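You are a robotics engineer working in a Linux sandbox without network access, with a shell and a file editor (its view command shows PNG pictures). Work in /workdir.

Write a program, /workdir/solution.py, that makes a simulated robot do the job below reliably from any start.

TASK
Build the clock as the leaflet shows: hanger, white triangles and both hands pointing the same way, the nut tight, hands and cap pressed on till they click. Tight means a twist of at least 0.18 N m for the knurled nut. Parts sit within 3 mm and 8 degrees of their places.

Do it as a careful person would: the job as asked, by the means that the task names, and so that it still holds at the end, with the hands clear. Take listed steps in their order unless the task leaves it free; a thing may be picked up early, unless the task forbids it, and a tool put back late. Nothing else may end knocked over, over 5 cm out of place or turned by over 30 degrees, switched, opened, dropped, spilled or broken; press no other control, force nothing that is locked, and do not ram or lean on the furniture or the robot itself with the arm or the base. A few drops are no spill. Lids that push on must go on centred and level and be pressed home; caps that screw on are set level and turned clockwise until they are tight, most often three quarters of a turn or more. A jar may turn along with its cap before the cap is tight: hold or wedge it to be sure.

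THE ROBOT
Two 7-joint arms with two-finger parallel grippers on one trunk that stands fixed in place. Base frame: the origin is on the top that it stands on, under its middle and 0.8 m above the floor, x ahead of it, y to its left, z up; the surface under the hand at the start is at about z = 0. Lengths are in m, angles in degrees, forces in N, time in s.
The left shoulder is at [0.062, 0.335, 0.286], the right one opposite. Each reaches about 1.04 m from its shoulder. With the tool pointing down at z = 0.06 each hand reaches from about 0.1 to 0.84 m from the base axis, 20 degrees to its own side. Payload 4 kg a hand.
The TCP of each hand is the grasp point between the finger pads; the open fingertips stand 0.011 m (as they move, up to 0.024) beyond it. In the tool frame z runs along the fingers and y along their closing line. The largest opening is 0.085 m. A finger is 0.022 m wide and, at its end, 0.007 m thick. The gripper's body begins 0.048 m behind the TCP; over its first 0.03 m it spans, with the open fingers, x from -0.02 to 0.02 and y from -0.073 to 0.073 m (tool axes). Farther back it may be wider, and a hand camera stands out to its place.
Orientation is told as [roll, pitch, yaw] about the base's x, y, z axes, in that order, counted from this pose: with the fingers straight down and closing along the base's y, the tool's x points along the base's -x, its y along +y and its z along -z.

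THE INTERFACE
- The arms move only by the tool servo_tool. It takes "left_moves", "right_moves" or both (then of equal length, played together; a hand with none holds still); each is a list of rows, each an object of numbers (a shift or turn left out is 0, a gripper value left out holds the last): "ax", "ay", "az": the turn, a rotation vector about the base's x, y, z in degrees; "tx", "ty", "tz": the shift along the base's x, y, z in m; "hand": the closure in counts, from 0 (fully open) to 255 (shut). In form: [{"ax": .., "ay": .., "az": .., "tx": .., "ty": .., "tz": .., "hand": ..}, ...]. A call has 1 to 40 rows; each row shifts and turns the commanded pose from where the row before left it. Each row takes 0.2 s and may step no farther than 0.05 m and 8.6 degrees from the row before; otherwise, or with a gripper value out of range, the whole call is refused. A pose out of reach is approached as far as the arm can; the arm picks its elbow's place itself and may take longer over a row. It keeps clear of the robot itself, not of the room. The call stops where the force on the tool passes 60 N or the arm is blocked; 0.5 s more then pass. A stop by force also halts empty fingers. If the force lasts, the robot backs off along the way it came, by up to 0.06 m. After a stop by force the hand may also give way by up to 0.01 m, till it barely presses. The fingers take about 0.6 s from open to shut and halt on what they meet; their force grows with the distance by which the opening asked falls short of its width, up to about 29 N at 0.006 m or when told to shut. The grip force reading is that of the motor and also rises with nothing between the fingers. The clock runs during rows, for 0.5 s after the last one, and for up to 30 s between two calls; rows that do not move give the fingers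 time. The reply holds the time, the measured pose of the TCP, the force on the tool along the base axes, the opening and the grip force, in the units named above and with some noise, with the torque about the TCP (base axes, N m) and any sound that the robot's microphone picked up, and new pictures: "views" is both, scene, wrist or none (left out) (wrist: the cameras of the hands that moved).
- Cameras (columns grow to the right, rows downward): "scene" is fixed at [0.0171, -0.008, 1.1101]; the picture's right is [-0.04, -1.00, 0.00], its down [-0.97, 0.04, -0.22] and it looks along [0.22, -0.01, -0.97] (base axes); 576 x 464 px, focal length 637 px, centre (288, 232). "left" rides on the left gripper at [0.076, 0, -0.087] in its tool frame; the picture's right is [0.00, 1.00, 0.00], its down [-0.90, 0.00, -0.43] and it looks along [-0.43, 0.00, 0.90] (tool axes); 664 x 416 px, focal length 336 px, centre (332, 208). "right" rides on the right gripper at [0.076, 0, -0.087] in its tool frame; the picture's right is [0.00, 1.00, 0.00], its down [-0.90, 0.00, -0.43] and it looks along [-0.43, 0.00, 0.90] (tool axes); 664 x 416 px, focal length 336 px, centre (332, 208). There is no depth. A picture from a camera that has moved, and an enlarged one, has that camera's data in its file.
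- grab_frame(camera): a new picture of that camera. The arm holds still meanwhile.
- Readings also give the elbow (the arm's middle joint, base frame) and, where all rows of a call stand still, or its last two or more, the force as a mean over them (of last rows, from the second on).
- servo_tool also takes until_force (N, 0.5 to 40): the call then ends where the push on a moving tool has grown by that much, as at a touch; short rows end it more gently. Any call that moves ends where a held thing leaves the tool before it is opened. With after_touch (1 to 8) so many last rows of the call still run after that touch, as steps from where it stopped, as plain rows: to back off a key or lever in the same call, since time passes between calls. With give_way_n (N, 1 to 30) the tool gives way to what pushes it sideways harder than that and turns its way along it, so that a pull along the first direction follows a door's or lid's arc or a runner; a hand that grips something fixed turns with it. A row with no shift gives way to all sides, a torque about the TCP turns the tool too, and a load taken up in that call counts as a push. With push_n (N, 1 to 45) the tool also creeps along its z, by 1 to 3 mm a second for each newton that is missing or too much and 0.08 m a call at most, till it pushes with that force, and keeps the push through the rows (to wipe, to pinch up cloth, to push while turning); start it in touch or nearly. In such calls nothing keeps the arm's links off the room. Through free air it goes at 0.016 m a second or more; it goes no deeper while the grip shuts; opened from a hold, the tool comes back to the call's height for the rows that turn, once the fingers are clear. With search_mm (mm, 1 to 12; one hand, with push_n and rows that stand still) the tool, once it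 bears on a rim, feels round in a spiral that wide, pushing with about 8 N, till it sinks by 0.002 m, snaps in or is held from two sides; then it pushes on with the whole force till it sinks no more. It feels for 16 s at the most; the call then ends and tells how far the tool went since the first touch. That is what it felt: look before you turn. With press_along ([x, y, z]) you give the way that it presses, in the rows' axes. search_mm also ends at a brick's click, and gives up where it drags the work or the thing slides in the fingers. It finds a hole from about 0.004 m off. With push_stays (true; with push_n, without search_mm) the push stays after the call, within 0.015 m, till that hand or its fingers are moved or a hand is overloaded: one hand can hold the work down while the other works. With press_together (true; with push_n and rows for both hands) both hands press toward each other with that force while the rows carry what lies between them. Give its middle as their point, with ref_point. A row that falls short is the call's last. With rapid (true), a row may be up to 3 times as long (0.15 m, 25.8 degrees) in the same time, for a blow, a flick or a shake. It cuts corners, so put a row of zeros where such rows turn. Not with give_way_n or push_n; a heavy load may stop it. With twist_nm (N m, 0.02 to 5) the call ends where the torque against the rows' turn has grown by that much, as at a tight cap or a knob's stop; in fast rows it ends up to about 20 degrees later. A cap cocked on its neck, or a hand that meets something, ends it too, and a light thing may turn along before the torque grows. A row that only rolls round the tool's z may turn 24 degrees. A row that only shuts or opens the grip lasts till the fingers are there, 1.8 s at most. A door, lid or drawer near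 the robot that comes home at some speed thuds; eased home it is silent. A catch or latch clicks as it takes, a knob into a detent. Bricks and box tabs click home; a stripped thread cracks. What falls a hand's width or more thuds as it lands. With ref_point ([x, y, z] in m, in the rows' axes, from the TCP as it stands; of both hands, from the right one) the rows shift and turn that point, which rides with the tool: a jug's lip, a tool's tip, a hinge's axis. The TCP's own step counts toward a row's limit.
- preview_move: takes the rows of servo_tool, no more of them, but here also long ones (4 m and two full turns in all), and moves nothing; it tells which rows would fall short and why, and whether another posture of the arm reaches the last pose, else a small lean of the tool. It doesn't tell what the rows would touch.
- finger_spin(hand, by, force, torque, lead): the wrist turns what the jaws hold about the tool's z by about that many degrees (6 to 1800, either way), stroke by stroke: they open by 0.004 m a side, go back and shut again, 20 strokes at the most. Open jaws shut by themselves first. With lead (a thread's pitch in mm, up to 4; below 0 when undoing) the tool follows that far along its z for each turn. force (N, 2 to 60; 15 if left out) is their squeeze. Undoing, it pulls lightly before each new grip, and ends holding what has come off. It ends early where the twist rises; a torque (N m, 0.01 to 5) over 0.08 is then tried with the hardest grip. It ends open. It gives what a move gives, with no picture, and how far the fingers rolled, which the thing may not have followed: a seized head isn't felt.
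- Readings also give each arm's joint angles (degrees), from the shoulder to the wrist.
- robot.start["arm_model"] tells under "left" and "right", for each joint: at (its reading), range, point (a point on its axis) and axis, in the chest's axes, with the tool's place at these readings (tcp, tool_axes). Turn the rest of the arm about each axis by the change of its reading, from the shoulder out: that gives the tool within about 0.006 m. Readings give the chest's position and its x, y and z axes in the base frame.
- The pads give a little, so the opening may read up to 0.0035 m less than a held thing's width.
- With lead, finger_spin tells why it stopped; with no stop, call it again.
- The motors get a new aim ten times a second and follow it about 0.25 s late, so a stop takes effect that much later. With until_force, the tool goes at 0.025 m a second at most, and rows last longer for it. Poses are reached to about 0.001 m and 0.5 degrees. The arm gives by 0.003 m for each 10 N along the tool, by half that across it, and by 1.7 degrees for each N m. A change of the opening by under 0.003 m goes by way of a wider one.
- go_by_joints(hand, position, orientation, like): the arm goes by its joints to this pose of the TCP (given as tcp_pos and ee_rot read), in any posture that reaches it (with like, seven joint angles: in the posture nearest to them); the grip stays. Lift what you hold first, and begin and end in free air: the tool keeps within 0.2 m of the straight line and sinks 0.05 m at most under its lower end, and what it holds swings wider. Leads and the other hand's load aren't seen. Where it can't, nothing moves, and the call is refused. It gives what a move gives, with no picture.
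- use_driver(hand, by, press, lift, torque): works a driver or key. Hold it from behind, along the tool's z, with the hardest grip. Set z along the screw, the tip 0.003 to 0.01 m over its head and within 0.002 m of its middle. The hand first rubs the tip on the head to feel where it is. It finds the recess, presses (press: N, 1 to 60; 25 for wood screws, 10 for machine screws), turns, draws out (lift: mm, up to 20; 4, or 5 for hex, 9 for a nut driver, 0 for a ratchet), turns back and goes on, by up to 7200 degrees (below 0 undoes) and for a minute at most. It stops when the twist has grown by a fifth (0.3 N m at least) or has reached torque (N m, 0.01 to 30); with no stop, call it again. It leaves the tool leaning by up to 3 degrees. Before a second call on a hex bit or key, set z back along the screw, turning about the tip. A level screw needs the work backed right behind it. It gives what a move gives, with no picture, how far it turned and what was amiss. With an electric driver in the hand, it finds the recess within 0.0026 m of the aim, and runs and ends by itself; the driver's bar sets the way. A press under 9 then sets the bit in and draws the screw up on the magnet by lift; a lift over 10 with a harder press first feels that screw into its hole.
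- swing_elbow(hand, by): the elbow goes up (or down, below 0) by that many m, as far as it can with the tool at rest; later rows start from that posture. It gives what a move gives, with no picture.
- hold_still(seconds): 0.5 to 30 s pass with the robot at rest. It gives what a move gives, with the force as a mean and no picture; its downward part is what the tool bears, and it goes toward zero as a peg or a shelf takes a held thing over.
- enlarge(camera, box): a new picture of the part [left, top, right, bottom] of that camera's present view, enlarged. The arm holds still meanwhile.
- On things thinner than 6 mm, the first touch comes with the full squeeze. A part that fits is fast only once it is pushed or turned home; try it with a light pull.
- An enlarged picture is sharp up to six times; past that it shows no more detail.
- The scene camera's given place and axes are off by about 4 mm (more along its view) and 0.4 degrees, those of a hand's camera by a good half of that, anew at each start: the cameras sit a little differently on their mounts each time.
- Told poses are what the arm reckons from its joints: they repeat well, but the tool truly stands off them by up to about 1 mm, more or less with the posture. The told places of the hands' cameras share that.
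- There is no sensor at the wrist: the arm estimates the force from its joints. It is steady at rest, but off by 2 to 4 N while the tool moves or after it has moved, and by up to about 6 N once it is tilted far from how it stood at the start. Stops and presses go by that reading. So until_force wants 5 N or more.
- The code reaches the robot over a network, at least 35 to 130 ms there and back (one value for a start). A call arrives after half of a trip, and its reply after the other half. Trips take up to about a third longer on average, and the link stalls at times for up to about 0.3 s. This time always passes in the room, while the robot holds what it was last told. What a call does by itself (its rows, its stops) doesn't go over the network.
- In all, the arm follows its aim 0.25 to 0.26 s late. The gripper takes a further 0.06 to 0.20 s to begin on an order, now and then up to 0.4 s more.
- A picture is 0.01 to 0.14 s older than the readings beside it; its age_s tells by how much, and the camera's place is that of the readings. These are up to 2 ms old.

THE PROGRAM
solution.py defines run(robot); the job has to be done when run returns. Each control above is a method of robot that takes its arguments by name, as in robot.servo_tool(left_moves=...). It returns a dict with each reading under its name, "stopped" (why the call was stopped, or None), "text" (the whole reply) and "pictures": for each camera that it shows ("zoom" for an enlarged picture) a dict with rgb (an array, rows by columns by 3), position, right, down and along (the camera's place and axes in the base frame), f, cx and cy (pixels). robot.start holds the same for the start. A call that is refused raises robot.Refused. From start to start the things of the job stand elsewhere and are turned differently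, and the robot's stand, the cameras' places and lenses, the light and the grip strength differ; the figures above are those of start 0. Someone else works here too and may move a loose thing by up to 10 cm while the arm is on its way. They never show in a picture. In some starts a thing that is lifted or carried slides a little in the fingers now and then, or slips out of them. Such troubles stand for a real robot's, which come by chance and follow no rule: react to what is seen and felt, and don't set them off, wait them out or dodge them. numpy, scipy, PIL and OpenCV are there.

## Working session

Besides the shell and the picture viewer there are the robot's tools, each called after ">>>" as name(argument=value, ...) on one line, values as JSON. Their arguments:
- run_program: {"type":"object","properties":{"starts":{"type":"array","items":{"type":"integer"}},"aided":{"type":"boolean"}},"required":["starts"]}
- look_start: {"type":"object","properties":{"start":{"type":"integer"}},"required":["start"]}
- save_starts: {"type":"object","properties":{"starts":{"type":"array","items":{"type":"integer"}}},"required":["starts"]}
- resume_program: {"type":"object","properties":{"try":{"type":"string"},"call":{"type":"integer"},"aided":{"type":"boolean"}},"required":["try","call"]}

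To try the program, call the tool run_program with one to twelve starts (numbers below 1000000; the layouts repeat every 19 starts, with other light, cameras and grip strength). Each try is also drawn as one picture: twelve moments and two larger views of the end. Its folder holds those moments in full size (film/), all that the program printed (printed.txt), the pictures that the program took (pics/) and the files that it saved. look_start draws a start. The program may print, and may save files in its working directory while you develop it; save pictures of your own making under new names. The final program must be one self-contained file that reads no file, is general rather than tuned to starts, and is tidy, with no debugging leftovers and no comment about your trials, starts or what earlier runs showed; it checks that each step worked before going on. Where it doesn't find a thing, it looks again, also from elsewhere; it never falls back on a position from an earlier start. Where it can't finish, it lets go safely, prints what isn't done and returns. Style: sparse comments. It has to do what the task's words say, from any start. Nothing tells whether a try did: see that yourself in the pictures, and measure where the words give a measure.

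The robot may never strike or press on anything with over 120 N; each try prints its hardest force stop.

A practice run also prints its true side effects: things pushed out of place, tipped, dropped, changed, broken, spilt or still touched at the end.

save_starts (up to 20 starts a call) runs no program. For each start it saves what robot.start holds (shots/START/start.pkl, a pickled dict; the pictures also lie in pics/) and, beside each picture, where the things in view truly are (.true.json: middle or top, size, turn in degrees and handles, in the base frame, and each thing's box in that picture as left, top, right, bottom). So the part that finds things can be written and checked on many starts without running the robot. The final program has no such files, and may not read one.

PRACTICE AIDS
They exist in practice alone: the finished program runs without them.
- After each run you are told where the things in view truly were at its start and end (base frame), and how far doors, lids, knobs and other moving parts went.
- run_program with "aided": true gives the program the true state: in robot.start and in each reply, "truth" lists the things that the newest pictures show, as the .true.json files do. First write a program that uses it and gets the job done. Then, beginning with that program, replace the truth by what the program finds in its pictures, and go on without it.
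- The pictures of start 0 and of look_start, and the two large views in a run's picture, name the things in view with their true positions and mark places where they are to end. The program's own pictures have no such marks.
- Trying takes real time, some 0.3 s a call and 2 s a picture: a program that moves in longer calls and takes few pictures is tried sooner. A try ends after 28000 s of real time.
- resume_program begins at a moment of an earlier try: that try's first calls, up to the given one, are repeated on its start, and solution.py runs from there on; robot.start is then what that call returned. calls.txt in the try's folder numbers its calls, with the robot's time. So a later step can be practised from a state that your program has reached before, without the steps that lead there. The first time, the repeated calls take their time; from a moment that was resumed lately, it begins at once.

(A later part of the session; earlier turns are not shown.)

>>> run_program(starts=[145,146,147,148,149,150,151,152,153,154,155,156])

```text
start 145: the program ran to its end; ended at 1083 s after 632 calls; force stops 0; side effects: none; picture: runs/036_start145/film.png
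truly, at the start (base frame, m): clock hanger middle [0.453, -0.095, 0.018], turned 0.0 degrees; rubber washer middle [0.217, 0.02, 0.019], turned -90.0 degrees; poured clock face middle [0.4, 0.14, 0.062], turned -90.0 degrees; steel washer middle [0.217, -0.045, 0.018], turned -90.0 degrees; hour stud middle [0.129, -0.163, 0.008], turned -1.0 degrees; hour stud middle [0.446, -0.2, 0.017], turned -31.0 degrees; hour stud middle [0.428, -0.039, 0.017], turned 84.0 degrees; hour stud middle [0.214, -0.181, 0.017], turned 162.0 degrees; knurled nut middle [0.303, 0.057, 0.014], turned 144.0 degrees; hour hand middle [0.02, 0.119, 0.005], turned -10.0 degrees; minute hand middle [0.123, -0.069, 0.005], turned -155.0 degrees; centre cap middle [0.134, 0.013, 0.006], turned -167.0 degrees; clock leaflet middle [0.595, 0.0, 0.133], turned -90.0 degrees; clock kit board middle [0.335, -0.01, 0.03], turned -90.0 degrees; clock movement middle [0.335, -0.06, 0.07], turned -90.0 degrees; blower switch middle [0.49, 0.346, 0.043], slid to 0.0 (shut 0.0, open 0.009)
truly, at the end (base frame, m): clock hanger middle [0.359, -0.059, 0.054], turned -91.0 degrees; rubber washer middle [0.337, -0.059, 0.057], turned -87.0 degrees; poured clock face middle [0.337, -0.058, 0.062], turned -88.0 degrees; steel washer middle [0.337, -0.059, 0.066], turned -38.0 degrees; hour stud middle [0.333, 0.03, 0.067], turned 57.0 degrees; hour stud middle [0.34, -0.146, 0.067], turned -13.0 degrees; hour stud middle [0.395, -0.056, 0.067], turned 72.0 degrees; hour stud middle [0.279, -0.061, 0.067], turned -165.0 degrees; knurled nut middle [0.336, -0.059, 0.071], turned -44.0 degrees; hour hand middle [0.351, -0.059, 0.082], turned -91.0 degrees; minute hand middle [0.362, -0.059, 0.093],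 turned -90.0 degrees; centre cap middle [0.336, -0.059, 0.103], turned 149.0 degrees; wet coaster middle [0.285, 0.585, 0.063], turned 70.0 degrees; kitchen scale tare button middle [0.204, -0.675, 0.019], slid to -0.0 (shut 0.0, open 0.002); yoghurt pot middle [0.285, 0.585, 0.03], turned 30.0 degrees; kitchen scale middle [0.29, -0.62, 0.009], turned -90.0 degrees
truly, parts that move: blower switch slides from 0 (shut) to 9 (open) mm: 0 at the start, 0 to 0 on the way, 0 at the end; kitchen scale tare button slides from 0 (shut) to 2 (open) mm: -0 at the start, -0 to -0 on the way, -0 at the end
all done 1075.1 2168

start 146: the program ran to its end; ended at 1191 s after 716 calls; force stops 0; side effects: none; picture: runs/036_start146/film.png
truly, at the start (base frame, m): clock hanger middle [0.403, -0.045, 0.018], turned 0.0 degrees; rubber washer middle [0.167, 0.07, 0.019], turned -90.0 degrees; poured clock face middle [0.35, 0.19, 0.062], turned -90.0 degrees; steel washer middle [0.167, 0.005, 0.018], turned -90.0 degrees; hour stud middle [0.267, -0.128, 0.017], turned -136.0 degrees; hour stud middle [0.349, 0.029, 0.017], turned 80.0 degrees; hour stud middle [0.081, 0.011, 0.008], turned 116.0 degrees; hour stud middle [0.404, -0.128, 0.017], turned 167.0 degrees; knurled nut middle [0.081, -0.036, 0.005], turned -29.0 degrees; hour hand middle [0.298, 0.373, 0.005], turned 103.0 degrees; minute hand middle [0.22, 0.089, 0.014], turned 166.0 degrees; clock leaflet middle [0.545, 0.05, 0.133], turned -90.0 degrees; blower switch middle [0.44, 0.395, 0.043], slid to 0.0 (shut 0.0, open 0.009); mini blower middle [0.413, 0.444, 0.024], turned -90.0 degrees; clock movement middle [0.285, -0.01, 0.07], turned -90.0 degrees; clock kit board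 middle [0.285, 0.04, 0.03], turned -90.0 degrees
truly, at the end (base frame, m): clock hanger middle [0.307, -0.012, 0.054], turned -91.0 degrees; rubber washer middle [0.284, -0.011, 0.057], turned -118.0 degrees; poured clock face middle [0.284, -0.012, 0.062], turned -90.0 degrees; hour stud middle [0.284, -0.1, 0.067], turned -151.0 degrees; hour stud middle [0.226, -0.013, 0.067], turned 44.0 degrees; hour stud middle [0.284, 0.076, 0.067], turned 101.0 degrees; hour stud middle [0.342, -0.011, 0.067], turned -154.0 degrees; knurled nut middle [0.285, -0.011, 0.071], turned -28.0 degrees; hour hand middle [0.3, -0.011, 0.082], turned -89.0 degrees; minute hand middle [0.311, -0.011, 0.093], turned -90.0 degrees; centre cap middle [0.285, -0.011, 0.103], turned 28.0 degrees; wet coaster middle [0.235, 0.635, 0.063], turned 70.0 degrees; yoghurt pot middle [0.235, 0.635, 0.03], turned 30.0 degrees; wet coaster middle [0.245, 0.505, 0.063], turned 110.0 degrees; kitchen scale tare button middle [0.154, -0.625, 0.019], slid to -0.0 (shut 0.0, open 0.002); kitchen scale middle [0.24, -0.57, 0.009], turned -90.0 degrees
truly, parts that move: blower switch slides from 0 (shut) to 9 (open) mm: 0 at the start, 0 to 0 on the way, 0 at the end; kitchen scale tare button slides from 0 (shut) to 2 (open) mm: -0 at the start, -0 to -0 on the way, -0 at the end
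all done 1176.7 2367

start 147: the program ran to its end; ended at 1139 s after 652 calls; force stops 0; side effects: none; picture: runs/036_start147/film.png
truly, at the start (base frame, m): clock hanger middle [0.453, -0.095, 0.018], turned 0.0 degrees; rubber washer middle [0.217, 0.02, 0.019], turned -90.0 degrees; poured clock face middle [0.4, 0.14, 0.062], turned -90.0 degrees; steel washer middle [0.217, -0.045, 0.018], turned -90.0 degrees; hour stud middle [0.334, -0.152, 0.017], turned -170.0 degrees; hour stud middle [0.418, -0.07, 0.017], turned -121.0 degrees; hour stud middle [0.366, -0.178, 0.017], turned 165.0 degrees; hour stud middle [0.262, -0.122, 0.017], turned 115.0 degrees; hour hand middle [0.257, 0.312, 0.005], turned 137.0 degrees; minute hand middle [0.201, 0.145, 0.014], turned -133.0 degrees; centre cap middle [0.146, -0.066, 0.006], turned -143.0 degrees; clock leaflet middle [0.595, 0.0, 0.133], turned -90.0 degrees; clock kit board middle [0.335, -0.01, 0.03], turned -90.0 degrees; clock movement middle [0.335, -0.06, 0.07], turned -90.0 degrees; blower switch middle [0.49, 0.345, 0.043], slid to 0.0 (shut 0.0, open 0.009); mini blower middle [0.463, 0.394, 0.024], turned -90.0 degrees
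truly, at the end (base frame, m): clock hanger middle [0.358, -0.059, 0.054], turned -90.0 degrees; rubber washer middle [0.335, -0.059, 0.057], turned -86.0 degrees; poured clock face middle [0.336, -0.06, 0.062], turned -87.0 degrees; steel washer middle [0.336, -0.06, 0.066], turned -44.0 degrees; hour stud middle [0.339, -0.149, 0.067], turned -154.0 degrees; hour stud middle [0.278, -0.063, 0.067], turned -122.0 degrees; hour stud middle [0.394, -0.058, 0.067], turned -166.0 degrees; hour stud middle [0.332, 0.027, 0.067], turned 107.0 degrees; knurled nut middle [0.336, -0.06, 0.071], turned -32.0 degrees; hour hand middle [0.351, -0.06, 0.082], turned -90.0 degrees; minute hand middle [0.362, -0.059, 0.093], turned -89.0 degrees; centre cap middle [0.336, -0.06, 0.103], turned -173.0 degrees; wet coaster middle [0.285, 0.585, 0.063], turned 70.0 degrees; kitchen scale tare button middle [0.204, -0.675, 0.019], slid to -0.0 (shut 0.0, open 0.002); yoghurt pot middle [0.285, 0.585, 0.03], turned 30.0 degrees; kitchen scale middle [0.29, -0.62, 0.009], turned -90.0 degrees
truly, parts that move: blower switch slides from 0 (shut) to 9 (open) mm: 0 at the start, 0 to 0 on the way, 0 at the end; kitchen scale tare button slides from 0 (shut) to 2 (open) mm: -0 at the start, -0 to -0 on the way, -0 at the end
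all done 1131.8 2220

start 148: the program ran to its end; ended at 1078 s after 611 calls; force stops 0; side effects: none; picture: runs/036_start148/film.png
truly, at the start (base frame, m): clock hanger middle [0.453, 0.105, 0.018], turned 0.0 degrees; rubber washer middle [0.217, 0.22, 0.019], turned -90.0 degrees; poured clock face middle [0.4, 0.34, 0.062], turned -90.0 degrees; steel washer middle [0.217, 0.155, 0.018], turned -90.0 degrees; hour stud middle [0.339, 0.057, 0.017], turned 77.0 degrees; hour stud middle [0.405, -0.063, 0.017], turned 131.0 degrees; hour stud middle [0.291, -0.067, 0.017], turned -81.0 degrees; hour stud middle [0.14, 0.076, 0.008], turned -167.0 degrees; knurled nut middle [0.336, 0.017, 0.014], turned -110.0 degrees; hour hand middle [0.134, 0.125, 0.005], turned 88.0 degrees; minute hand middle [0.182, 0.408, 0.014], turned 35.0 degrees; centre cap middle [0.132, 0.218, 0.006], turned 108.0 degrees; clock movement middle [0.335, 0.14, 0.07], turned -90.0 degrees; cup of magenta paint middle [0.416, -0.122, 0.024], turned -90.0 degrees; cup of white paint middle [0.328, -0.136, 0.024], turned -50.0 degrees; blower switch middle [0.49, 0.545, 0.043], slid to 0.0 (shut 0.0, open 0.009)
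truly, at the end (base frame, m): clock hanger middle [0.357, 0.14, 0.054], turned -91.0 degrees; rubber washer middle [0.334, 0.14, 0.057], turned -107.0 degrees; poured clock face middle [0.334, 0.14, 0.062], turned -91.0 degrees; steel washer middle [0.334, 0.14, 0.066], turned -124.0 degrees; hour stud middle [0.392, 0.138, 0.067], turned 123.0 degrees; hour stud middle [0.336, 0.227, 0.067], turned 161.0 degrees; hour stud middle [0.332, 0.052, 0.067], turned -53.0 degrees; hour stud middle [0.276, 0.14, 0.067], turned -79.0 degrees; knurled nut middle [0.334, 0.141, 0.071], turned -143.0 degrees; hour hand middle [0.35, 0.141, 0.082], turned -90.0 degrees; minute hand middle [0.361, 0.141, 0.093], turned -90.0 degrees; centre cap middle [0.334, 0.141, 0.103], turned 99.0 degrees; wet coaster middle [0.295, 0.655, 0.063], turned 110.0 degrees; wet coaster middle [0.285, 0.785, 0.063], turned 70.0 degrees; yoghurt pot middle [0.295, 0.655, 0.03], turned 30.0 degrees; kitchen scale tare button middle [0.204, -0.475, 0.019], slid to -0.0 (shut 0.0, open 0.002)
truly, parts that move: blower switch slides from 0 (shut) to 9 (open) mm: 0 at the start, 0 to 0 on the way, 0 at the end; kitchen scale tare button slides from 0 (shut) to 2 (open) mm: -0 at the start, -0 to -0 on the way, -0 at the end
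all done 1068.5 2037

start 149: the program ran to its end; ended at 936 s after 546 calls; force stops 0; side effects: none; picture: runs/036_start149/film.png
truly, at the start (base frame, m): clock hanger middle [0.453, 0.005, 0.018], turned 0.0 degrees; rubber washer middle [0.217, 0.12, 0.019], turned -90.0 degrees; poured clock face middle [0.4, 0.24, 0.062], turned -90.0 degrees; steel washer middle [0.217, 0.055, 0.018], turned -90.0 degrees; hour stud middle [0.138, -0.118, 0.008], turned 124.0 degrees; hour stud middle [0.172, -0.026, 0.008], turned 111.0 degrees; hour stud middle [0.141, 0.025, 0.008], turned -172.0 degrees; hour stud middle [0.239, -0.181, 0.008], turned -150.0 degrees; knurled nut middle [0.099, 0.097, 0.005], turned -162.0 degrees; hour hand middle [0.318, 0.379, 0.005], turned -119.0 degrees; minute hand middle [0.237, 0.221, 0.014], turned -24.0 degrees; centre cap middle [0.193, 0.248, 0.015], turned -107.0 degrees; blower switch middle [0.49, 0.446, 0.043], slid to 0.0 (shut 0.0, open 0.009); clock movement middle [0.335, 0.04, 0.07], turned -90.0 degrees; mini blower middle [0.462, 0.495, 0.024], turned -90.0 degrees; jar lid middle [0.736, 0.445, 0.092], turned -74.0 degrees
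truly, at the end (base frame, m): clock hanger middle [0.359, 0.039, 0.054], turned -92.0 degrees; rubber washer middle [0.335, 0.04, 0.057], turned -106.0 degrees; poured clock face middle [0.335, 0.039, 0.062], turned -91.0 degrees; steel washer middle [0.335, 0.039, 0.066], turned -47.0 degrees; hour stud middle [0.337, 0.127, 0.067], turned 170.0 degrees; hour stud middle [0.393, 0.037, 0.067], turned 156.0 degrees; hour stud middle [0.277, 0.04, 0.067], turned -143.0 degrees; hour stud middle [0.332, -0.049, 0.067], turned -151.0 degrees; knurled nut middle [0.336, 0.04, 0.071], turned 12.0 degrees; hour hand middle [0.351, 0.04, 0.082], turned -90.0 degrees; minute hand middle [0.362, 0.04, 0.093], turned -90.0 degrees; centre cap middle [0.336, 0.04, 0.103], turned -115.0 degrees; wet coaster middle [0.285, 0.685, 0.063], turned 70.0 degrees; wet coaster middle [0.295, 0.555, 0.063], turned 110.0 degrees; yoghurt pot middle [0.285, 0.685, 0.03], turned 30.0 degrees; kitchen scale tare button middle [0.204, -0.575, 0.019], slid to -0.0 (shut 0.0, open 0.002)
truly, parts that move: blower switch slides from 0 (shut) to 9 (open) mm: 0 at the start, 0 to 0 on the way, 0 at the end; kitchen scale tare button slides from 0 (shut) to 2 (open) mm: -0 at the start, -0 to -0 on the way, -0 at the end
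all done 921.4 2029

start 150: the program ran to its end; ended at 1010 s after 575 calls; force stops 0; side effects: none; picture: runs/036_start150/film.png
truly, at the start (base frame, m): clock hanger middle [0.453, 0.005, 0.018], turned 0.0 degrees; rubber washer middle [0.217, 0.12, 0.019], turned -90.0 degrees; poured clock face middle [0.4, 0.24, 0.062], turned -90.0 degrees; steel washer middle [0.217, 0.055, 0.018], turned -90.0 degrees; hour stud middle [0.433, -0.061, 0.017], turned 147.0 degrees; hour stud middle [0.172, -0.117, 0.008], turned -85.0 degrees; hour stud middle [0.416, -0.097, 0.017], turned -86.0 degrees; hour stud middle [0.302, -0.058, 0.017], turned 5.0 degrees; knurled nut middle [0.082, 0.137, 0.005], turned 159.0 degrees; hour hand middle [0.274, 0.153, 0.014], turned 86.0 degrees; minute hand middle [0.218, 0.223, 0.014], turned 10.0 degrees; centre cap middle [0.425, 0.08, 0.015], turned 152.0 degrees; blower switch middle [0.49, 0.445, 0.043], slid to 0.0 (shut 0.0, open 0.009); jar lid middle [0.76, 0.362, 0.092], turned -101.0 degrees; jar lid middle [0.736, 0.445, 0.092], turned -74.0 degrees; clock leaflet middle [0.595, 0.1, 0.133], turned -90.0 degrees
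truly, at the end (base frame, m): clock hanger middle [0.358, 0.04, 0.054], turned -91.0 degrees; rubber washer middle [0.335, 0.041, 0.057], turned -107.0 degrees; poured clock face middle [0.335, 0.04, 0.062], turned -91.0 degrees; steel washer middle [0.335, 0.04, 0.066], turned -57.0 degrees; hour stud middle [0.392, 0.039, 0.067], turned 161.0 degrees; hour stud middle [0.336, 0.128, 0.067], turned -29.0 degrees; hour stud middle [0.333, -0.048, 0.067], turned -87.0 degrees; hour stud middle [0.277, 0.04, 0.067], turned 35.0 degrees; knurled nut middle [0.336, 0.04, 0.071], turned 60.0 degrees; hour hand middle [0.351, 0.041, 0.082], turned -89.0 degrees; minute hand middle [0.362, 0.041, 0.093], turned -90.0 degrees; centre cap middle [0.336, 0.04, 0.103], turned 175.0 degrees; wet coaster middle [0.285, 0.685, 0.063], turned 70.0 degrees; wet coaster middle [0.295, 0.555, 0.063], turned 110.0 degrees; yoghurt pot middle [0.285, 0.685, 0.03], turned 30.0 degrees; kitchen scale tare button middle [0.204, -0.575, 0.019], slid to -0.0 (shut 0.0, open 0.002)
truly, parts that move: blower switch slides from 0 (shut) to 9 (open) mm: 0 at the start, 0 to 0 on the way, 0 at the end; kitchen scale tare button slides from 0 (shut) to 2 (open) mm: -0 at the start, -0 to -0 on the way, -0 at the end
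all done 1002.0 1931

start 151: the program ran to its end; ended at 1025 s after 597 calls; force stops 0; side effects: none; picture: runs/036_start151/film.png
truly, at the start (base frame, m): clock hanger middle [0.453, -0.145, 0.018], turned 0.0 degrees; rubber washer middle [0.217, -0.03, 0.019], turned -90.0 degrees; poured clock face middle [0.4, 0.09, 0.062], turned -90.0 degrees; steel washer middle [0.217, -0.095, 0.018], turned -90.0 degrees; hour stud middle [0.389, -0.235, 0.017], turned 15.0 degrees; hour stud middle [0.196, -0.266, 0.017], turned 10.0 degrees; hour stud middle [0.344, -0.03, 0.017], turned 87.0 degrees; hour stud middle [0.475, -0.263, 0.017], turned 99.0 degrees; knurled nut middle [0.073, -0.141, 0.005], turned -72.0 degrees; hour hand middle [0.329, 0.26, 0.005], turned -99.0 degrees; minute hand middle [0.261, -0.054, 0.014], turned -174.0 degrees; centre cap middle [0.135, -0.08, 0.006], turned 106.0 degrees; clock movement middle [0.335, -0.11, 0.07], turned -90.0 degrees; blower switch middle [0.49, 0.296, 0.043], slid to 0.0 (shut 0.0, open 0.009); clock leaflet middle [0.595, -0.05, 0.133], turned -90.0 degrees; mini blower middle [0.462, 0.345, 0.024], turned -90.0 degrees
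truly, at the end (base frame, m): clock hanger middle [0.357, -0.11, 0.054], turned -91.0 degrees; rubber washer middle [0.335, -0.11, 0.057], turned -85.0 degrees; poured clock face middle [0.336, -0.11, 0.062], turned -90.0 degrees; steel washer middle [0.335, -0.111, 0.066], turned -50.0 degrees; hour stud middle [0.393, -0.11, 0.067], turned 31.0 degrees; hour stud middle [0.335, -0.198, 0.067], turned 41.0 degrees; hour stud middle [0.277, -0.109, 0.067], turned 103.0 degrees; hour stud middle [0.336, -0.022, 0.067], turned 145.0 degrees; knurled nut middle [0.335, -0.11, 0.071], turned -107.0 degrees; hour hand middle [0.35, -0.11, 0.082], turned -89.0 degrees; minute hand middle [0.361, -0.11, 0.093], turned -90.0 degrees; centre cap middle [0.335, -0.11, 0.103], turned 62.0 degrees; wet coaster middle [0.285, 0.535, 0.063], turned 70.0 degrees; kitchen scale tare button middle [0.204, -0.725, 0.019], slid to -0.0 (shut 0.0, open 0.002); cup of black paint middle [0.235, -0.495, 0.043], turned -90.0 degrees; yoghurt pot middle [0.285, 0.535, 0.03], turned 30.0 degrees
truly, parts that move: blower switch slides from 0 (shut) to 9 (open) mm: 0 at the start, 0 to 0 on the way, 0 at the end; kitchen scale tare button slides from 0 (shut) to 2 (open) mm: -0 at the start, -0 to -0 on the way, -0 at the end
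all done 1018.3 1911

start 152: the program ran to its end; ended at 1368 s after 789 calls; force stops 0; side effects: none; picture: runs/036_start152/film.png
truly, at the start (base frame, m): clock hanger middle [0.453, -0.145, 0.018], turned 0.0 degrees; rubber washer middle [0.217, -0.03, 0.019], turned -90.0 degrees; poured clock face middle [0.4, 0.09, 0.062], turned -90.0 degrees; steel washer middle [0.217, -0.095, 0.018], turned -90.0 degrees; hour stud middle [0.306, -0.312, 0.017], turned -80.0 degrees; hour stud middle [0.145, -0.177, 0.008], turned -132.0 degrees; hour stud middle [0.258, -0.191, 0.017], turned -126.0 degrees; hour stud middle [0.184, -0.3, 0.017], turned -132.0 degrees; knurled nut middle [0.309, 0.148, 0.014], turned 6.0 degrees; hour hand middle [0.09, 0.015, 0.005], turned -121.0 degrees; minute hand middle [0.234, 0.272, 0.005], turned 96.0 degrees; centre cap middle [0.114, -0.266, 0.006], turned 102.0 degrees; clock leaflet middle [0.595, -0.05, 0.133], turned -90.0 degrees; cup of magenta paint middle [0.416, -0.372, 0.024], turned -90.0 degrees; cup of yellow paint middle [0.435, -0.475, 0.024], turned -160.0 degrees; cup of white paint middle [0.328, -0.386, 0.024], turned -50.0 degrees
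truly, at the end (base frame, m): poured clock face middle [0.335, -0.112, 0.062], turned -90.0 degrees; steel washer middle [0.335, -0.111, 0.066], turned -50.0 degrees; hour stud middle [0.335, -0.199, 0.067], turned -82.0 degrees; hour stud middle [0.335, -0.024, 0.067], turned 45.0 degrees; hour stud middle [0.393, -0.112, 0.067], turned -85.0 degrees; hour stud middle [0.277, -0.112, 0.067], turned -119.0 degrees; knurled nut middle [0.336, -0.111, 0.071], turned -82.0 degrees; hour hand middle [0.351, -0.111, 0.082], turned -90.0 degrees; minute hand middle [0.362, -0.111, 0.093], turned -90.0 degrees; centre cap middle [0.336, -0.111, 0.103], turned 132.0 degrees; wet coaster middle [0.285, 0.535, 0.063], turned 70.0 degrees; kitchen scale tare button middle [0.204, -0.725, 0.019], slid to -0.0 (shut 0.0, open 0.002); cup of black paint middle [0.235, -0.495, 0.043], turned -90.0 degrees; kitchen scale middle [0.29, -0.67, 0.009], turned -90.0 degrees; yoghurt pot middle [0.285, 0.535, 0.03], turned 30.0 degrees; wet coaster middle [0.295, 0.405, 0.063], turned 110.0 degrees
truly, parts that move: blower switch slides from 0 (shut) to 9 (open) mm: 0 at the start, 0 to 0 on the way, 0 at the end; kitchen scale tare button slides from 0 (shut) to 2 (open) mm: -0 at the start, -0 to -0 on the way, -0 at the end
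all done 1359.4 2483

start 153: the program ran to its end; ended at 1313 s after 808 calls; force stops 0; side effects: none; picture: runs/036_start153/film.png
truly, at the start (base frame, m): clock hanger middle [0.453, -0.195, 0.018], turned 0.0 degrees; rubber washer middle [0.217, -0.08, 0.019], turned -90.0 degrees; poured clock face middle [0.4, 0.04, 0.062], turned -90.0 degrees; steel washer middle [0.217, -0.145, 0.018], turned -90.0 degrees; hour stud middle [0.154, -0.167, 0.008], turned 69.0 degrees; hour stud middle [0.239, -0.325, 0.017], turned 41.0 degrees; hour stud middle [0.286, -0.041, 0.017], turned -112.0 degrees; hour stud middle [0.434, -0.11, 0.017], turned -91.0 degrees; knurled nut middle [0.268, -0.255, 0.014], turned 81.0 degrees; minute hand middle [0.249, 0.093, 0.014], turned -1.0 degrees; centre cap middle [0.338, -0.29, 0.015], turned 29.0 degrees; clock leaflet middle [0.595, -0.1, 0.133], turned -90.0 degrees; blower switch middle [0.49, 0.246, 0.043], slid to 0.0 (shut 0.0, open 0.009); clock movement middle [0.335, -0.16, 0.07], turned -90.0 degrees; jar lid middle [0.736, 0.245, 0.092], turned -74.0 degrees; cup of white paint middle [0.328, -0.436, 0.024], turned -50.0 degrees
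truly, at the end (base frame, m): clock hanger middle [0.358, -0.161, 0.054], turned -92.0 degrees; rubber washer middle [0.335, -0.161, 0.057], turned -105.0 degrees; poured clock face middle [0.335, -0.161, 0.062], turned -91.0 degrees; steel washer middle [0.335, -0.161, 0.066], turned -47.0 degrees; hour stud middle [0.337, -0.074, 0.067], turned -159.0 degrees; hour stud middle [0.334, -0.249, 0.067], turned 31.0 degrees; hour stud middle [0.277, -0.161, 0.067], turned -91.0 degrees; hour stud middle [0.393, -0.162, 0.067], turned -77.0 degrees; knurled nut middle [0.336, -0.161, 0.071], turned -73.0 degrees; hour hand middle [0.351, -0.161, 0.082], turned -91.0 degrees; minute hand middle [0.362, -0.161, 0.093], turned -90.0 degrees; centre cap middle [0.336, -0.161, 0.103], turned 54.0 degrees; cup of black paint middle [0.235, -0.545, 0.043], turned -90.0 degrees; wet coaster middle [0.285, 0.485, 0.063], turned 70.0 degrees; kitchen scale tare button middle [0.204, -0.775, 0.019], slid to -0.0 (shut 0.0, open 0.002); kitchen scale middle [0.29, -0.72, 0.009], turned -90.0 degrees
truly, parts that move: blower switch slides from 0 (shut) to 9 (open) mm: 0 at the start, 0 to 0 on the way, 0 at the end; kitchen scale tare button slides from 0 (shut) to 2 (open) mm: -0 at the start, -0 to -0 on the way, -0 at the end
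all done 1306.0 2459

start 154: the program ran to its end; ended at 1140 s after 624 calls; force stops 0; side effects: none; picture: runs/036_start154/film.png
truly, at the start (base frame, m): clock hanger middle [0.403, -0.095, 0.018], turned 0.0 degrees; rubber washer middle [0.167, 0.02, 0.019], turned -90.0 degrees; poured clock face middle [0.35, 0.14, 0.062], turned -90.0 degrees; steel washer middle [0.167, -0.045, 0.018], turned -90.0 degrees; hour stud middle [0.12, -0.199, 0.008], turned 105.0 degrees; hour stud middle [0.136, -0.269, 0.017], turned -8.0 degrees; hour stud middle [0.34, -0.182, 0.017], turned 150.0 degrees; hour stud middle [0.238, -0.239, 0.017], turned 30.0 degrees; knurled nut middle [0.404, -0.177, 0.014], turned 178.0 degrees; hour hand middle [0.122, -0.115, 0.008], turned 176.0 degrees; minute hand middle [0.383, -0.015, 0.014], turned -56.0 degrees; centre cap middle [0.248, 0.113, 0.015], turned -10.0 degrees; clock leaflet middle [0.545, 0.0, 0.133], turned -90.0 degrees; mixing cup middle [0.435, -0.535, 0.043], turned -90.0 degrees; cup of yellow paint middle [0.385, -0.425, 0.024], turned -160.0 degrees; sponge middle [0.524, -0.439, 0.016]
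truly, at the end (base frame, m): clock hanger middle [0.308, -0.062, 0.054], turned -90.0 degrees; rubber washer middle [0.285, -0.062, 0.057], turned -107.0 degrees; poured clock face middle [0.285, -0.062, 0.062], turned -90.0 degrees; steel washer middle [0.285, -0.062, 0.066], turned -32.0 degrees; hour stud middle [0.227, -0.062, 0.067], turned 135.0 degrees; hour stud middle [0.286, 0.026, 0.067], turned 43.0 degrees; hour stud middle [0.344, -0.062, 0.067], turned 180.0 degrees; hour stud middle [0.285, -0.151, 0.067], turned 63.0 degrees; knurled nut middle [0.286, -0.061, 0.071], turned -94.0 degrees; hour hand middle [0.301, -0.061, 0.082], turned -90.0 degrees; minute hand middle [0.312, -0.061, 0.093], turned -90.0 degrees; centre cap middle [0.286, -0.061, 0.103], turned -20.0 degrees; wet coaster middle [0.235, 0.585, 0.063], turned 70.0 degrees; kitchen scale tare button middle [0.154, -0.675, 0.019], slid to -0.0 (shut 0.0, open 0.002); yoghurt pot middle [0.235, 0.585, 0.03], turned 30.0 degrees; kitchen scale middle [0.24, -0.62, 0.009], turned -90.0 degrees
truly, parts that move: blower switch slides from 0 (shut) to 9 (open) mm: 0 at the start, 0 to 0 on the way, 0 at the end; kitchen scale tare button slides from 0 (shut) to 2 (open) mm: -0 at the start, -0 to -0 on the way, -0 at the end
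all done 1131.6 2458

start 155: the program ran to its end; ended at 1085 s after 661 calls; force stops 0; side effects: none; picture: runs/036_start155/film.png
truly, at the start (base frame, m): clock hanger middle [0.453, -0.095, 0.018], turned 0.0 degrees; rubber washer middle [0.217, 0.02, 0.019], turned -90.0 degrees; poured clock face middle [0.4, 0.14, 0.062], turned -90.0 degrees; steel washer middle [0.217, -0.045, 0.018], turned -90.0 degrees; hour stud middle [0.197, -0.146, 0.017], turned 158.0 degrees; hour stud middle [0.208, -0.086, 0.017], turned 41.0 degrees; hour stud middle [0.372, -0.148, 0.017], turned -54.0 degrees; hour stud middle [0.426, 0.006, 0.017], turned 11.0 degrees; knurled nut middle [0.458, -0.273, 0.012], turned 94.0 degrees; hour hand middle [0.288, 0.14, 0.014], turned -66.0 degrees; minute hand middle [0.185, 0.168, 0.014], turned 106.0 degrees; centre cap middle [0.127, -0.178, 0.006], turned -95.0 degrees; clock leaflet middle [0.595, 0.0, 0.133], turned -90.0 degrees; blower switch middle [0.49, 0.345, 0.043], slid to 0.0 (shut 0.0, open 0.009); clock kit board middle [0.335, -0.01, 0.03], turned -90.0 degrees; clock movement middle [0.335, -0.06, 0.07], turned -90.0 degrees
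truly, at the end (base frame, m): clock hanger middle [0.358, -0.061, 0.054], turned -92.0 degrees; rubber washer middle [0.335, -0.06, 0.057], turned -109.0 degrees; poured clock face middle [0.336, -0.06, 0.062], turned -92.0 degrees; steel washer middle [0.335, -0.061, 0.066], turned -47.0 degrees; hour stud middle [0.338, 0.027, 0.067], turned -172.0 degrees; hour stud middle [0.277, -0.059, 0.067], turned 9.0 degrees; hour stud middle [0.333, -0.149, 0.067], turned -4.0 degrees; hour stud middle [0.394, -0.061, 0.067], turned 10.0 degrees; knurled nut middle [0.335, -0.061, 0.071], turned -20.0 degrees; hour hand middle [0.35, -0.061, 0.082], turned -90.0 degrees; minute hand middle [0.361, -0.06, 0.093], turned -90.0 degrees; centre cap middle [0.335, -0.061, 0.103], turned -65.0 degrees; wet coaster middle [0.285, 0.585, 0.063], turned 70.0 degrees; kitchen scale tare button middle [0.204, -0.675, 0.019], slid to -0.0 (shut 0.0, open 0.002); yoghurt pot middle [0.285, 0.585, 0.03], turned 30.0 degrees; kitchen scale middle [0.29, -0.62, 0.009], turned -90.0 degrees
truly, parts that move: blower switch slides from 0 (shut) to 9 (open) mm: 0 at the start, 0 to 0 on the way, 0 at the end; kitchen scale tare button slides from 0 (shut) to 2 (open) mm: -0 at the start, -0 to -0 on the way, -0 at the end
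all done 1076.5 2094

start 156: the program ran to its end; ended at 1922 s after 755 calls; force stops 0; side effects: none; picture: runs/036_start156/film.png
truly, at the start (base frame, m): clock hanger middle [0.403, -0.045, 0.018], turned 0.0 degrees; rubber washer middle [0.167, 0.07, 0.019], turned -90.0 degrees; poured clock face middle [0.35, 0.19, 0.062], turned -90.0 degrees; steel washer middle [0.167, 0.005, 0.018], turned -90.0 degrees; hour stud middle [0.293, 0.091, 0.017], turned 54.0 degrees; hour stud middle [0.346, -0.12, 0.017], turned 125.0 degrees; hour stud middle [0.074, -0.057, 0.006], turned 173.0 degrees; hour stud middle [0.252, -0.135, 0.017], turned -53.0 degrees; knurled nut middle [0.068, -0.113, 0.005], turned 61.0 degrees; hour hand middle [0.143, 0.35, 0.005], turned 1.0 degrees; minute hand middle [0.154, 0.227, 0.014], turned -134.0 degrees; centre cap middle [0.163, -0.051, 0.015], turned -146.0 degrees; blower switch middle [0.44, 0.396, 0.043], slid to 0.0 (shut 0.0, open 0.009); mini blower middle [0.412, 0.445, 0.024], turned -90.0 degrees; clock movement middle [0.285, -0.01, 0.07], turned -90.0 degrees; jar lid middle [0.686, 0.395, 0.092], turned -74.0 degrees
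truly, at the end (base frame, m): clock hanger middle [0.321, -0.007, 0.054], turned -89.0 degrees; rubber washer middle [0.299, -0.008, 0.057], turned -115.0 degrees; poured clock face middle [0.299, -0.007, 0.062], turned -90.0 degrees; hour stud middle [0.357, -0.006, 0.067], turned -54.0 degrees; hour stud middle [0.298, 0.082, 0.067], turned -46.0 degrees; hour stud middle [0.241, -0.008, 0.067], turned 168.0 degrees; hour stud middle [0.3, -0.095, 0.067], turned -69.0 degrees; knurled nut middle [0.299, -0.008, 0.071], turned -160.0 degrees; hour hand middle [0.221, 0.127, 0.014], turned -97.0 degrees; minute hand middle [0.166, 0.228, 0.014], turned -134.0 degrees; centre cap middle [0.176, -0.049, 0.015], turned -146.0 degrees; wet coaster middle [0.235, 0.635, 0.063], turned 70.0 degrees; yoghurt pot middle [0.235, 0.635, 0.03], turned 30.0 degrees; wet coaster middle [0.245, 0.505, 0.063], turned 110.0 degrees; kitchen scale tare button middle [0.154, -0.625, 0.019], slid to -0.0 (shut 0.0, open 0.002); kitchen scale middle [0.24, -0.57, 0.009], turned -90.0 degrees
truly, parts that move: blower switch slides from 0 (shut) to 9 (open) mm: 0 at the start, 0 to 0 on the way, 0 at the end; kitchen scale tare button slides from 0 (shut) to 2 (open) mm: -0 at the start, -0 to -0 on the way, -0 at the end
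FAILED hour hand TooLong()
```

```bash
cd /workdir && cp -r src src_036 && cat lg.sh && grep -n "DONE\|slipped\|stop \|Traceback" runs/036_start156/log.txt | cut -c1-170 | head -70; wc -l runs/036_start156/log.txt
```

```text
#!/bin/bash
# lg.sh RUN START [from-pattern] [n] [more to leave out]
grep -v -E -e "   scan|force on the tool changed|^  +(File|raise|self|step|\^|~|arm,|if |return)${5:+|$5}" /workdir/runs/$1_start$2/log.txt | sed -n "/${3:-.}/,\$p" | cut -c1-175 | head -${4:-40}
27:DONE finding the parts 97.1 142 cpu 13
38:   stop servo_tool stopped in row 11 (right hand): the force on the tool changed by as much as was asked; the commanded pose now 
41:DONE hanger 138.5 221 cpu 16
52:   stop servo_tool stopped in row 11 (right hand): the force on the tool changed by as much as was asked; the commanded pose now 
55:DONE rubber washer 176.1 283 cpu 18
64:   stop servo_tool stopped in row 5 (right hand): the force on the tool changed by as much as was asked; the commanded pose now l
66:DONE clearing round the movement 239.6 380 cpu 36
76:   stop servo_tool stopped in row 1 (left hand): the force on the tool changed by as much as was asked; the commanded pose now li
79:DONE face 304.1 474 cpu 36
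90:   stop servo_tool stopped in row 5 (left hand): the force on the tool changed by as much as was asked; the commanded pose now li
93:DONE steel washer 351.4 578 cpu 47
107:DONE knurled nut 414.1 736 cpu 49
114:   stop finger_spin the grip shut on nothing
126:   stop finger_spin the grip shut on nothing
130:   stop finger_spin the grip shut on nothing
132:   stop finger_spin it turns too hard, or the strokes slip, at about 0.25 N m
135:   stop finger_spin it turns too hard, or the strokes slip, at about 0.11 N m
140:DONE tightening the nut 1321.5 3504 cpu 52
148:DONE squaring the face 1369.9 3588 cpu 52
223:DONE stud 1 1602.1 3994 cpu 94
237:DONE stud 2 1640.4 4059 cpu 97
252:DONE stud 3 1681.0 4131 cpu 100
266:DONE stud 4 1717.3 4198 cpu 103
281:   stop servo_tool stopped in row 7 (left hand): the force on the tool changed by as much as was asked; the commanded pose now li
330:   stop servo_tool stopped in row 5 (right hand): the force on the tool changed by as much as was asked; the commanded pose now l
349:Traceback (most recent call last):
377:   stop servo_tool stopped in row 5 (right hand): the force on the tool changed by as much as was asked; the commanded pose now l
378 runs/036_start156/log.txt
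```

View /workdir/runs/036_start156/film.png

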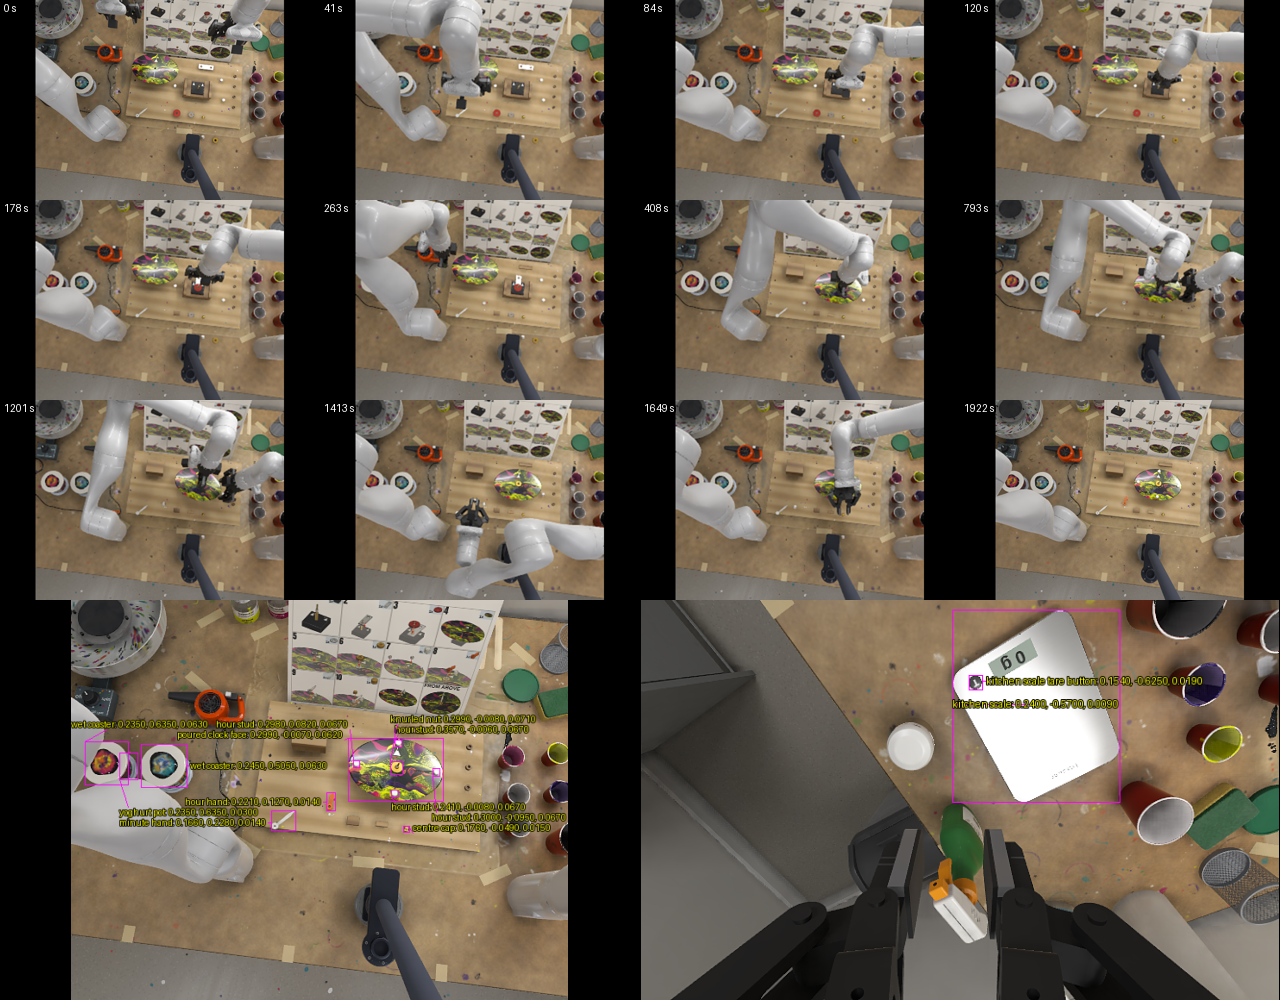

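```bash
cd /workdir && sed -n 93,150p runs/036_start156/log.txt | cut -c1-330
```

```text
DONE steel washer 351.4 578 cpu 47
  grasp knurled nut left cost 0.4 direct True slant 0 yaw -56 open 0.038 p [ 0.0683 -0.1127  0.025 ]
   spot knurled nut [ 0.068  -0.1126 -0.    ] s0.82 t0
  grasp knurled nut left cost 0.4 direct True slant 0 yaw -56 open 0.038 p [ 0.068  -0.1126  0.025 ]
   spot knurled nut [ 0.0681 -0.1129 -0.    ] s0.82 t0
   gripped gap 0.0237 force 23.4 at [-0.0001  0.0001  0.0005]
   hand knurled nut was [-0.1  0.  25.5] now [-0.3 -0.  25.5] steady z25.7 s0.70 free z27.0 s0.75 turn 1.7 gap 0.0237
   hand knurled nut was [-0.3 -0.  25.5] now [-0.4 -0.  25.5] steady z25.8 s0.69 free z26.9 s0.76 turn 1.7 gap 0.0237
   shaft [ 0.24 -0.    0.  ] yaw 0.09 s0.79
   hand knurled nut was [-0.4 -0.  25.5] now [-0.6  0.1 25.5] steady z25.8 s0.67 free z26.0 s0.69 turn 1.4 gap 0.0237
   stir from [-0.11  0.6 ] to -3.2 F [-1.5  0.3  2.6] gap 0.0237 corner 1.9 True
   insert (0, 0) short -0.0 rise 0.0 off [-0.31 -0.6 ] F [-1.6  1.   5.2] gap 0.0237 []
   spin ['fingers rolled: 360.0\nstrokes: 3'] [ 0.2857 -0.0099  0.098 ] -87 []
  seated knurled nut off [-0.4 -1.3 -0.2] yaw 0.0 tilt 0.0 [0.77 0.26 0.31 0.15 0.18 0.76 0.61]
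DONE knurled nut 414.1 736 cpu 49
  holder right 18
  face [ 0.285  -0.0094  0.0588] yaw -0.84 s0.92
   shaft [-0.36 -0.71 -0.  ] yaw 0.09 s0.64
   nut [ 0.2852 -0.01    0.0717] s0.73
   spin ['fingers rolled: 523.0\nstrokes: 7'] [ 0.2886 -0.0082  0.0963] -69 []
   spin ['fingers rolled: 561.0\nstrokes: 5'] [ 0.289  -0.008   0.0943] 84 []
   stop finger_spin the grip shut on nothing
   spin ['fingers rolled: 360.0\nstrokes: 3\nstopped: the grip shut on nothing'] [ 0.2878 -0.0094  0.1018] -94 []
   spin ['fingers rolled: 900.0\nstrokes: 6'] [ 0.2882 -0.008   0.1018] 86 []
   spin ['fingers rolled: 900.0\nstrokes: 6'] [ 0.2883 -0.0079  0.1031] 85 []
   spin ['fingers rolled: 900.0\nstrokes: 6'] [ 0.2892 -0.0075  0.1043] 86 []
   spin ['fingers rolled: 900.0\nstrokes: 6'] [ 0.2883 -0.007   0.102 ] 86 []
   shaft [3.43 1.51 0.  ] yaw 0.09 s0.31
   nut [ 0.2874 -0.0097  0.0653] s0.51
  face [ 0.2877 -0.0075  0.0588] yaw -2.63 s0.94
   shaft [ 3.57  2.09 -0.  ] yaw 0.09 s0.31
   nut [ 0.2864 -0.011   0.0692] s0.20
   spin ['fingers rolled: 353.0\nstrokes: 6'] [ 0.2903 -0.0082  0.0925] -70 []
   stop finger_spin the grip shut on nothing
   spin ['fingers rolled: 1.0\nstrokes: 1\nstopped: the grip shut on nothing'] [ 0.3064 -0.0059  0.1039] -98 []
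   spin ['fingers rolled: 890.0\nstrokes: 6'] [ 0.3066 -0.008   0.1148] 92 []
   spin ['fingers rolled: 541.0\nstrokes: 6'] [ 0.307  -0.0079  0.1146] 86 []
   stop finger_spin the grip shut on nothing
   spin ['fingers rolled: 110.0\nstrokes: 2\nstopped: the grip shut on nothing'] [ 0.3032 -0.0083  0.1008] -179 []
   stop finger_spin it turns too hard, or the strokes slip, at about 0.25 N m
   spin ['fingers rolled: 90.0\nstrokes: 5\nstopped: it turns too hard, or the strokes slip, at about 0.25 N m'] [ 0.3048 -0.0089  0.1114] -116 []
   spin ['fingers rolled: 40.0\nstrokes: 1'] [ 0.3053 -0.008   0.1137] -156 []
   stop finger_spin it turns too hard, or the strokes slip, at about 0.11 N m
   spin ['fingers rolled: 185.0\nstrokes: 5\nstopped: it turns too hard, or the strokes slip, at about 0.11 N m'] [ 0.3042 -0.0076  0.1066] 177 []
   shaft [-6.04 -4.75 -0.  ] yaw 0.09 s0.15
   nut [ 0.2863 -0.0108  0.0791] s0.17
the nut is tight at about 0.25 N m
DONE tightening the nut 1321.5 3504 cpu 52
  face [ 0.2972 -0.007   0.0587] yaw -11.79 s0.88
   hole left [1.24 0.03 0.  ] s0.90 [-0.16 -0.04  0.  ] s0.87
   hole right [0.3  0.12 0.  ] s0.91 [0.11 0.05 0.  ] s0.87
   squeeze 0.003 5.5 [array([1.8, 5.8, 0.4]), array([-0.6, -4.9,  0.7])]
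   squeeze 0.004 7.3 [array([2.7, 7.8, 1.5]), array([-0.4, -6.5,  0.9])]
   squeeze 0.005 9.4 [array([3.6, 9.7, 1.8]), array([-1.3, -8.5,  1.9])]
  face [ 0.2974 -0.0068  0.0587] yaw 0.60 s0.91
DONE squaring the face 1369.9 3588 cpu 52
  grasp stud right cost 0.9 direct True slant 0 yaw -56 open 0.027 p [ 0.3458 -0.1184  0.0404]
   alone [ 0.3545 -0.1172  0.016 ] s0.84 t90 both [ 0.3456 -0.1182  0.0093] s0.53/0.24 t0 base 63
```

```bash
cd /workdir && for s in 145 146 147 148 149 150 151 152 153 154 155; do echo "== $s"; sed -n '/DONE knurled/,/DONE squar/p' runs/036_start$s/log.txt | grep -E "spin \[|stop finger|nut |face|holder|DONE|shaft" | sed -E 's/The fingers.*?"\]//' | cut -c1-200 | grep -E "^   (nut|stop fi)|  face|DONE|holder|tight" | cut -c1-120; done
```

```text
== 145
DONE knurled nut 509.6 926 cpu 57
  holder right 33
  face [ 0.335  -0.0596  0.0585] yaw -0.07 s0.91
   nut [ 0.335  -0.0607  0.0714] s0.71
   stop finger_spin the twist at the wrist rose to the torque asked for
   stop finger_spin the twist at the wrist rose to the torque asked for
   nut [ 0.3358 -0.059   0.0647] s0.69
the nut is tight at about 0.3 N m
DONE tightening the nut 723.9 1587 cpu 58
  face [ 0.3374 -0.0581  0.0584] yaw 1.71 s0.92
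DONE squaring the face 737.4 1599 cpu 58
== 146
DONE knurled nut 481.5 868 cpu 63
  holder left 23
  face [ 0.2862 -0.0127  0.0589] yaw 0.25 s0.91
   nut [ 0.2839 -0.0126  0.0696] s0.63
   stop finger_spin the twist at the wrist rose to the torque asked for
   stop finger_spin the twist at the wrist rose to the torque asked for
   nut [ 0.2849 -0.0119  0.0654] s0.67
the nut is tight at about 0.3 N m
DONE tightening the nut 695.0 1588 cpu 64
  face [ 0.2847 -0.0128  0.0588] yaw -0.10 s0.91
DONE squaring the face 706.9 1599 cpu 64
== 147
DONE knurled nut 543.7 884 cpu 81
  holder left 33
  face [ 0.335  -0.0588  0.059 ] yaw -0.36 s0.92
   nut [ 0.3346 -0.0584  0.0731] s0.78
   stop finger_spin the twist at the wrist rose to the torque asked for
   stop finger_spin the twist at the wrist rose to the torque asked for
   nut [ 0.3349 -0.0592  0.0656] s0.74
the nut is tight at about 0.3 N m
DONE tightening the nut 782.6 1638 cpu 82
  face [ 0.3349 -0.0602  0.059 ] yaw 1.84 s0.90
DONE squaring the face 794.8 1649 cpu 82
== 148
DONE knurled nut 491.4 856 cpu 46
  holder left 33
  face [0.3321 0.1419 0.0589] yaw -1.48 s0.91
   nut [0.3328 0.1412 0.0719] s0.70
   stop finger_spin the twist at the wrist rose to the torque asked for
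   stop finger_spin the twist at the wrist rose to the torque asked for
   nut [0.3333 0.1405 0.0664] s0.73
the nut is tight at about 0.3 N m
DONE tightening the nut 692.3 1426 cpu 47
  face [0.3343 0.1393 0.0589] yaw -0.52 s0.92
DONE squaring the face 706.1 1441 cpu 47
== 149
DONE knurled nut 372.0 665 cpu 38
  holder left 33
  face [0.3348 0.0394 0.0588] yaw -0.37 s0.91
   nut [0.3354 0.039  0.0721] s0.68
   stop finger_spin the twist at the wrist rose to the torque asked for
   stop finger_spin the twist at the wrist rose to the torque asked for
   nut [0.335  0.039  0.0659] s0.73
the nut is tight at about 0.3 N m
DONE tightening the nut 588.0 1466 cpu 39
  face [0.3327 0.0388 0.059 ] yaw -1.56 s0.91
DONE squaring the face 601.0 1479 cpu 39
== 150
DONE knurled nut 445.0 777 cpu 46
  holder left 33
  face [0.3317 0.0402 0.0588] yaw -2.25 s0.91
   nut [0.3328 0.0403 0.0722] s0.75
   stop finger_spin the twist at the wrist rose to the torque asked for
   stop finger_spin the twist at the wrist rose to the torque asked for
   nut [0.3326 0.0401 0.0662] s0.73
the nut is tight at about 0.3 N m
DONE tightening the nut 643.8 1353 cpu 47
  face [0.3333 0.0385 0.0585] yaw -0.84 s0.86
DONE squaring the face 657.1 1365 cpu 47
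== 151
DONE knurled nut 453.2 772 cpu 48
  holder right 33
  face [ 0.3347 -0.1107  0.059 ] yaw -2.14 s0.92
   nut [ 0.3348 -0.1104  0.0716] s0.71
   stop finger_spin the twist at the wrist rose to the torque asked for
   stop finger_spin the twist at the wrist rose to the torque asked for
   nut [ 0.335  -0.11    0.0663] s0.71
the nut is tight at about 0.3 N m
DONE tightening the nut 658.2 1338 cpu 49
  face [ 0.3349 -0.1099  0.0586] yaw -0.64 s0.90
DONE squaring the face 671.8 1351 cpu 49
== 152
DONE knurled nut 445.7 765 cpu 48
  holder left 33
  face [ 0.3367 -0.1095  0.0591] yaw -0.63 s0.90
   nut [ 0.3366 -0.1098  0.0732] s0.76
   stop finger_spin the twist at the wrist rose to the torque asked for
   stop finger_spin the twist at the wrist rose to the torque asked for
   nut [ 0.3362 -0.11    0.0655] s0.74
the nut is tight at about 0.3 N m
DONE tightening the nut 660.3 1368 cpu 49
  face [ 0.3348 -0.1108  0.0589] yaw -0.93 s0.90
DONE squaring the face 672.7 1381 cpu 49
== 153
DONE knurled nut 392.7 743 cpu 62
  holder left 33
  face [ 0.3342 -0.1613  0.0587] yaw -0.93 s0.91
   nut [ 0.3337 -0.161   0.0719] s0.75
   stop finger_spin the twist at the wrist rose to the torque asked for
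   stop finger_spin the twist at the wrist rose to the torque asked for
   nut [ 0.3344 -0.1601  0.0651] s0.71
the nut is tight at about 0.3 N m
DONE tightening the nut 606.3 1361 cpu 63
  face [ 0.3344 -0.1613  0.0586] yaw 0.07 s0.92
DONE squaring the face 616.8 1373 cpu 63
== 154
DONE knurled nut 475.4 892 cpu 95
  holder left 28
  face [ 0.2853 -0.0622  0.0588] yaw -0.51 s0.91
   nut [ 0.2847 -0.0617  0.0719] s0.73
   stop finger_spin the twist at the wrist rose to the torque asked for
   stop finger_spin the twist at the wrist rose to the torque asked for
   nut [ 0.2842 -0.0619  0.0658] s0.73
the nut is tight at about 0.3 N m
DONE tightening the nut 720.4 1763 cpu 96
  face [ 0.2842 -0.0626  0.0587] yaw 0.05 s0.90
DONE squaring the face 730.5 1772 cpu 96
== 155
DONE knurled nut 470.2 861 cpu 67
  holder right 33
  face [ 0.3347 -0.06    0.0592] yaw -3.07 s0.91
   nut [ 0.3347 -0.0593  0.0733] s0.78
   stop finger_spin the twist at the wrist rose to the torque asked for
   stop finger_spin the twist at the wrist rose to the torque asked for
   nut [ 0.3349 -0.0593  0.066 ] s0.72
the nut is tight at about 0.3 N m
DONE tightening the nut 674.2 1440 cpu 68
  face [ 0.3342 -0.0609  0.0591] yaw -4.73 s0.87
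  face [ 0.3338 -0.0607  0.0589] yaw -0.49 s0.89
DONE squaring the face 721.9 1506 cpu 68
```

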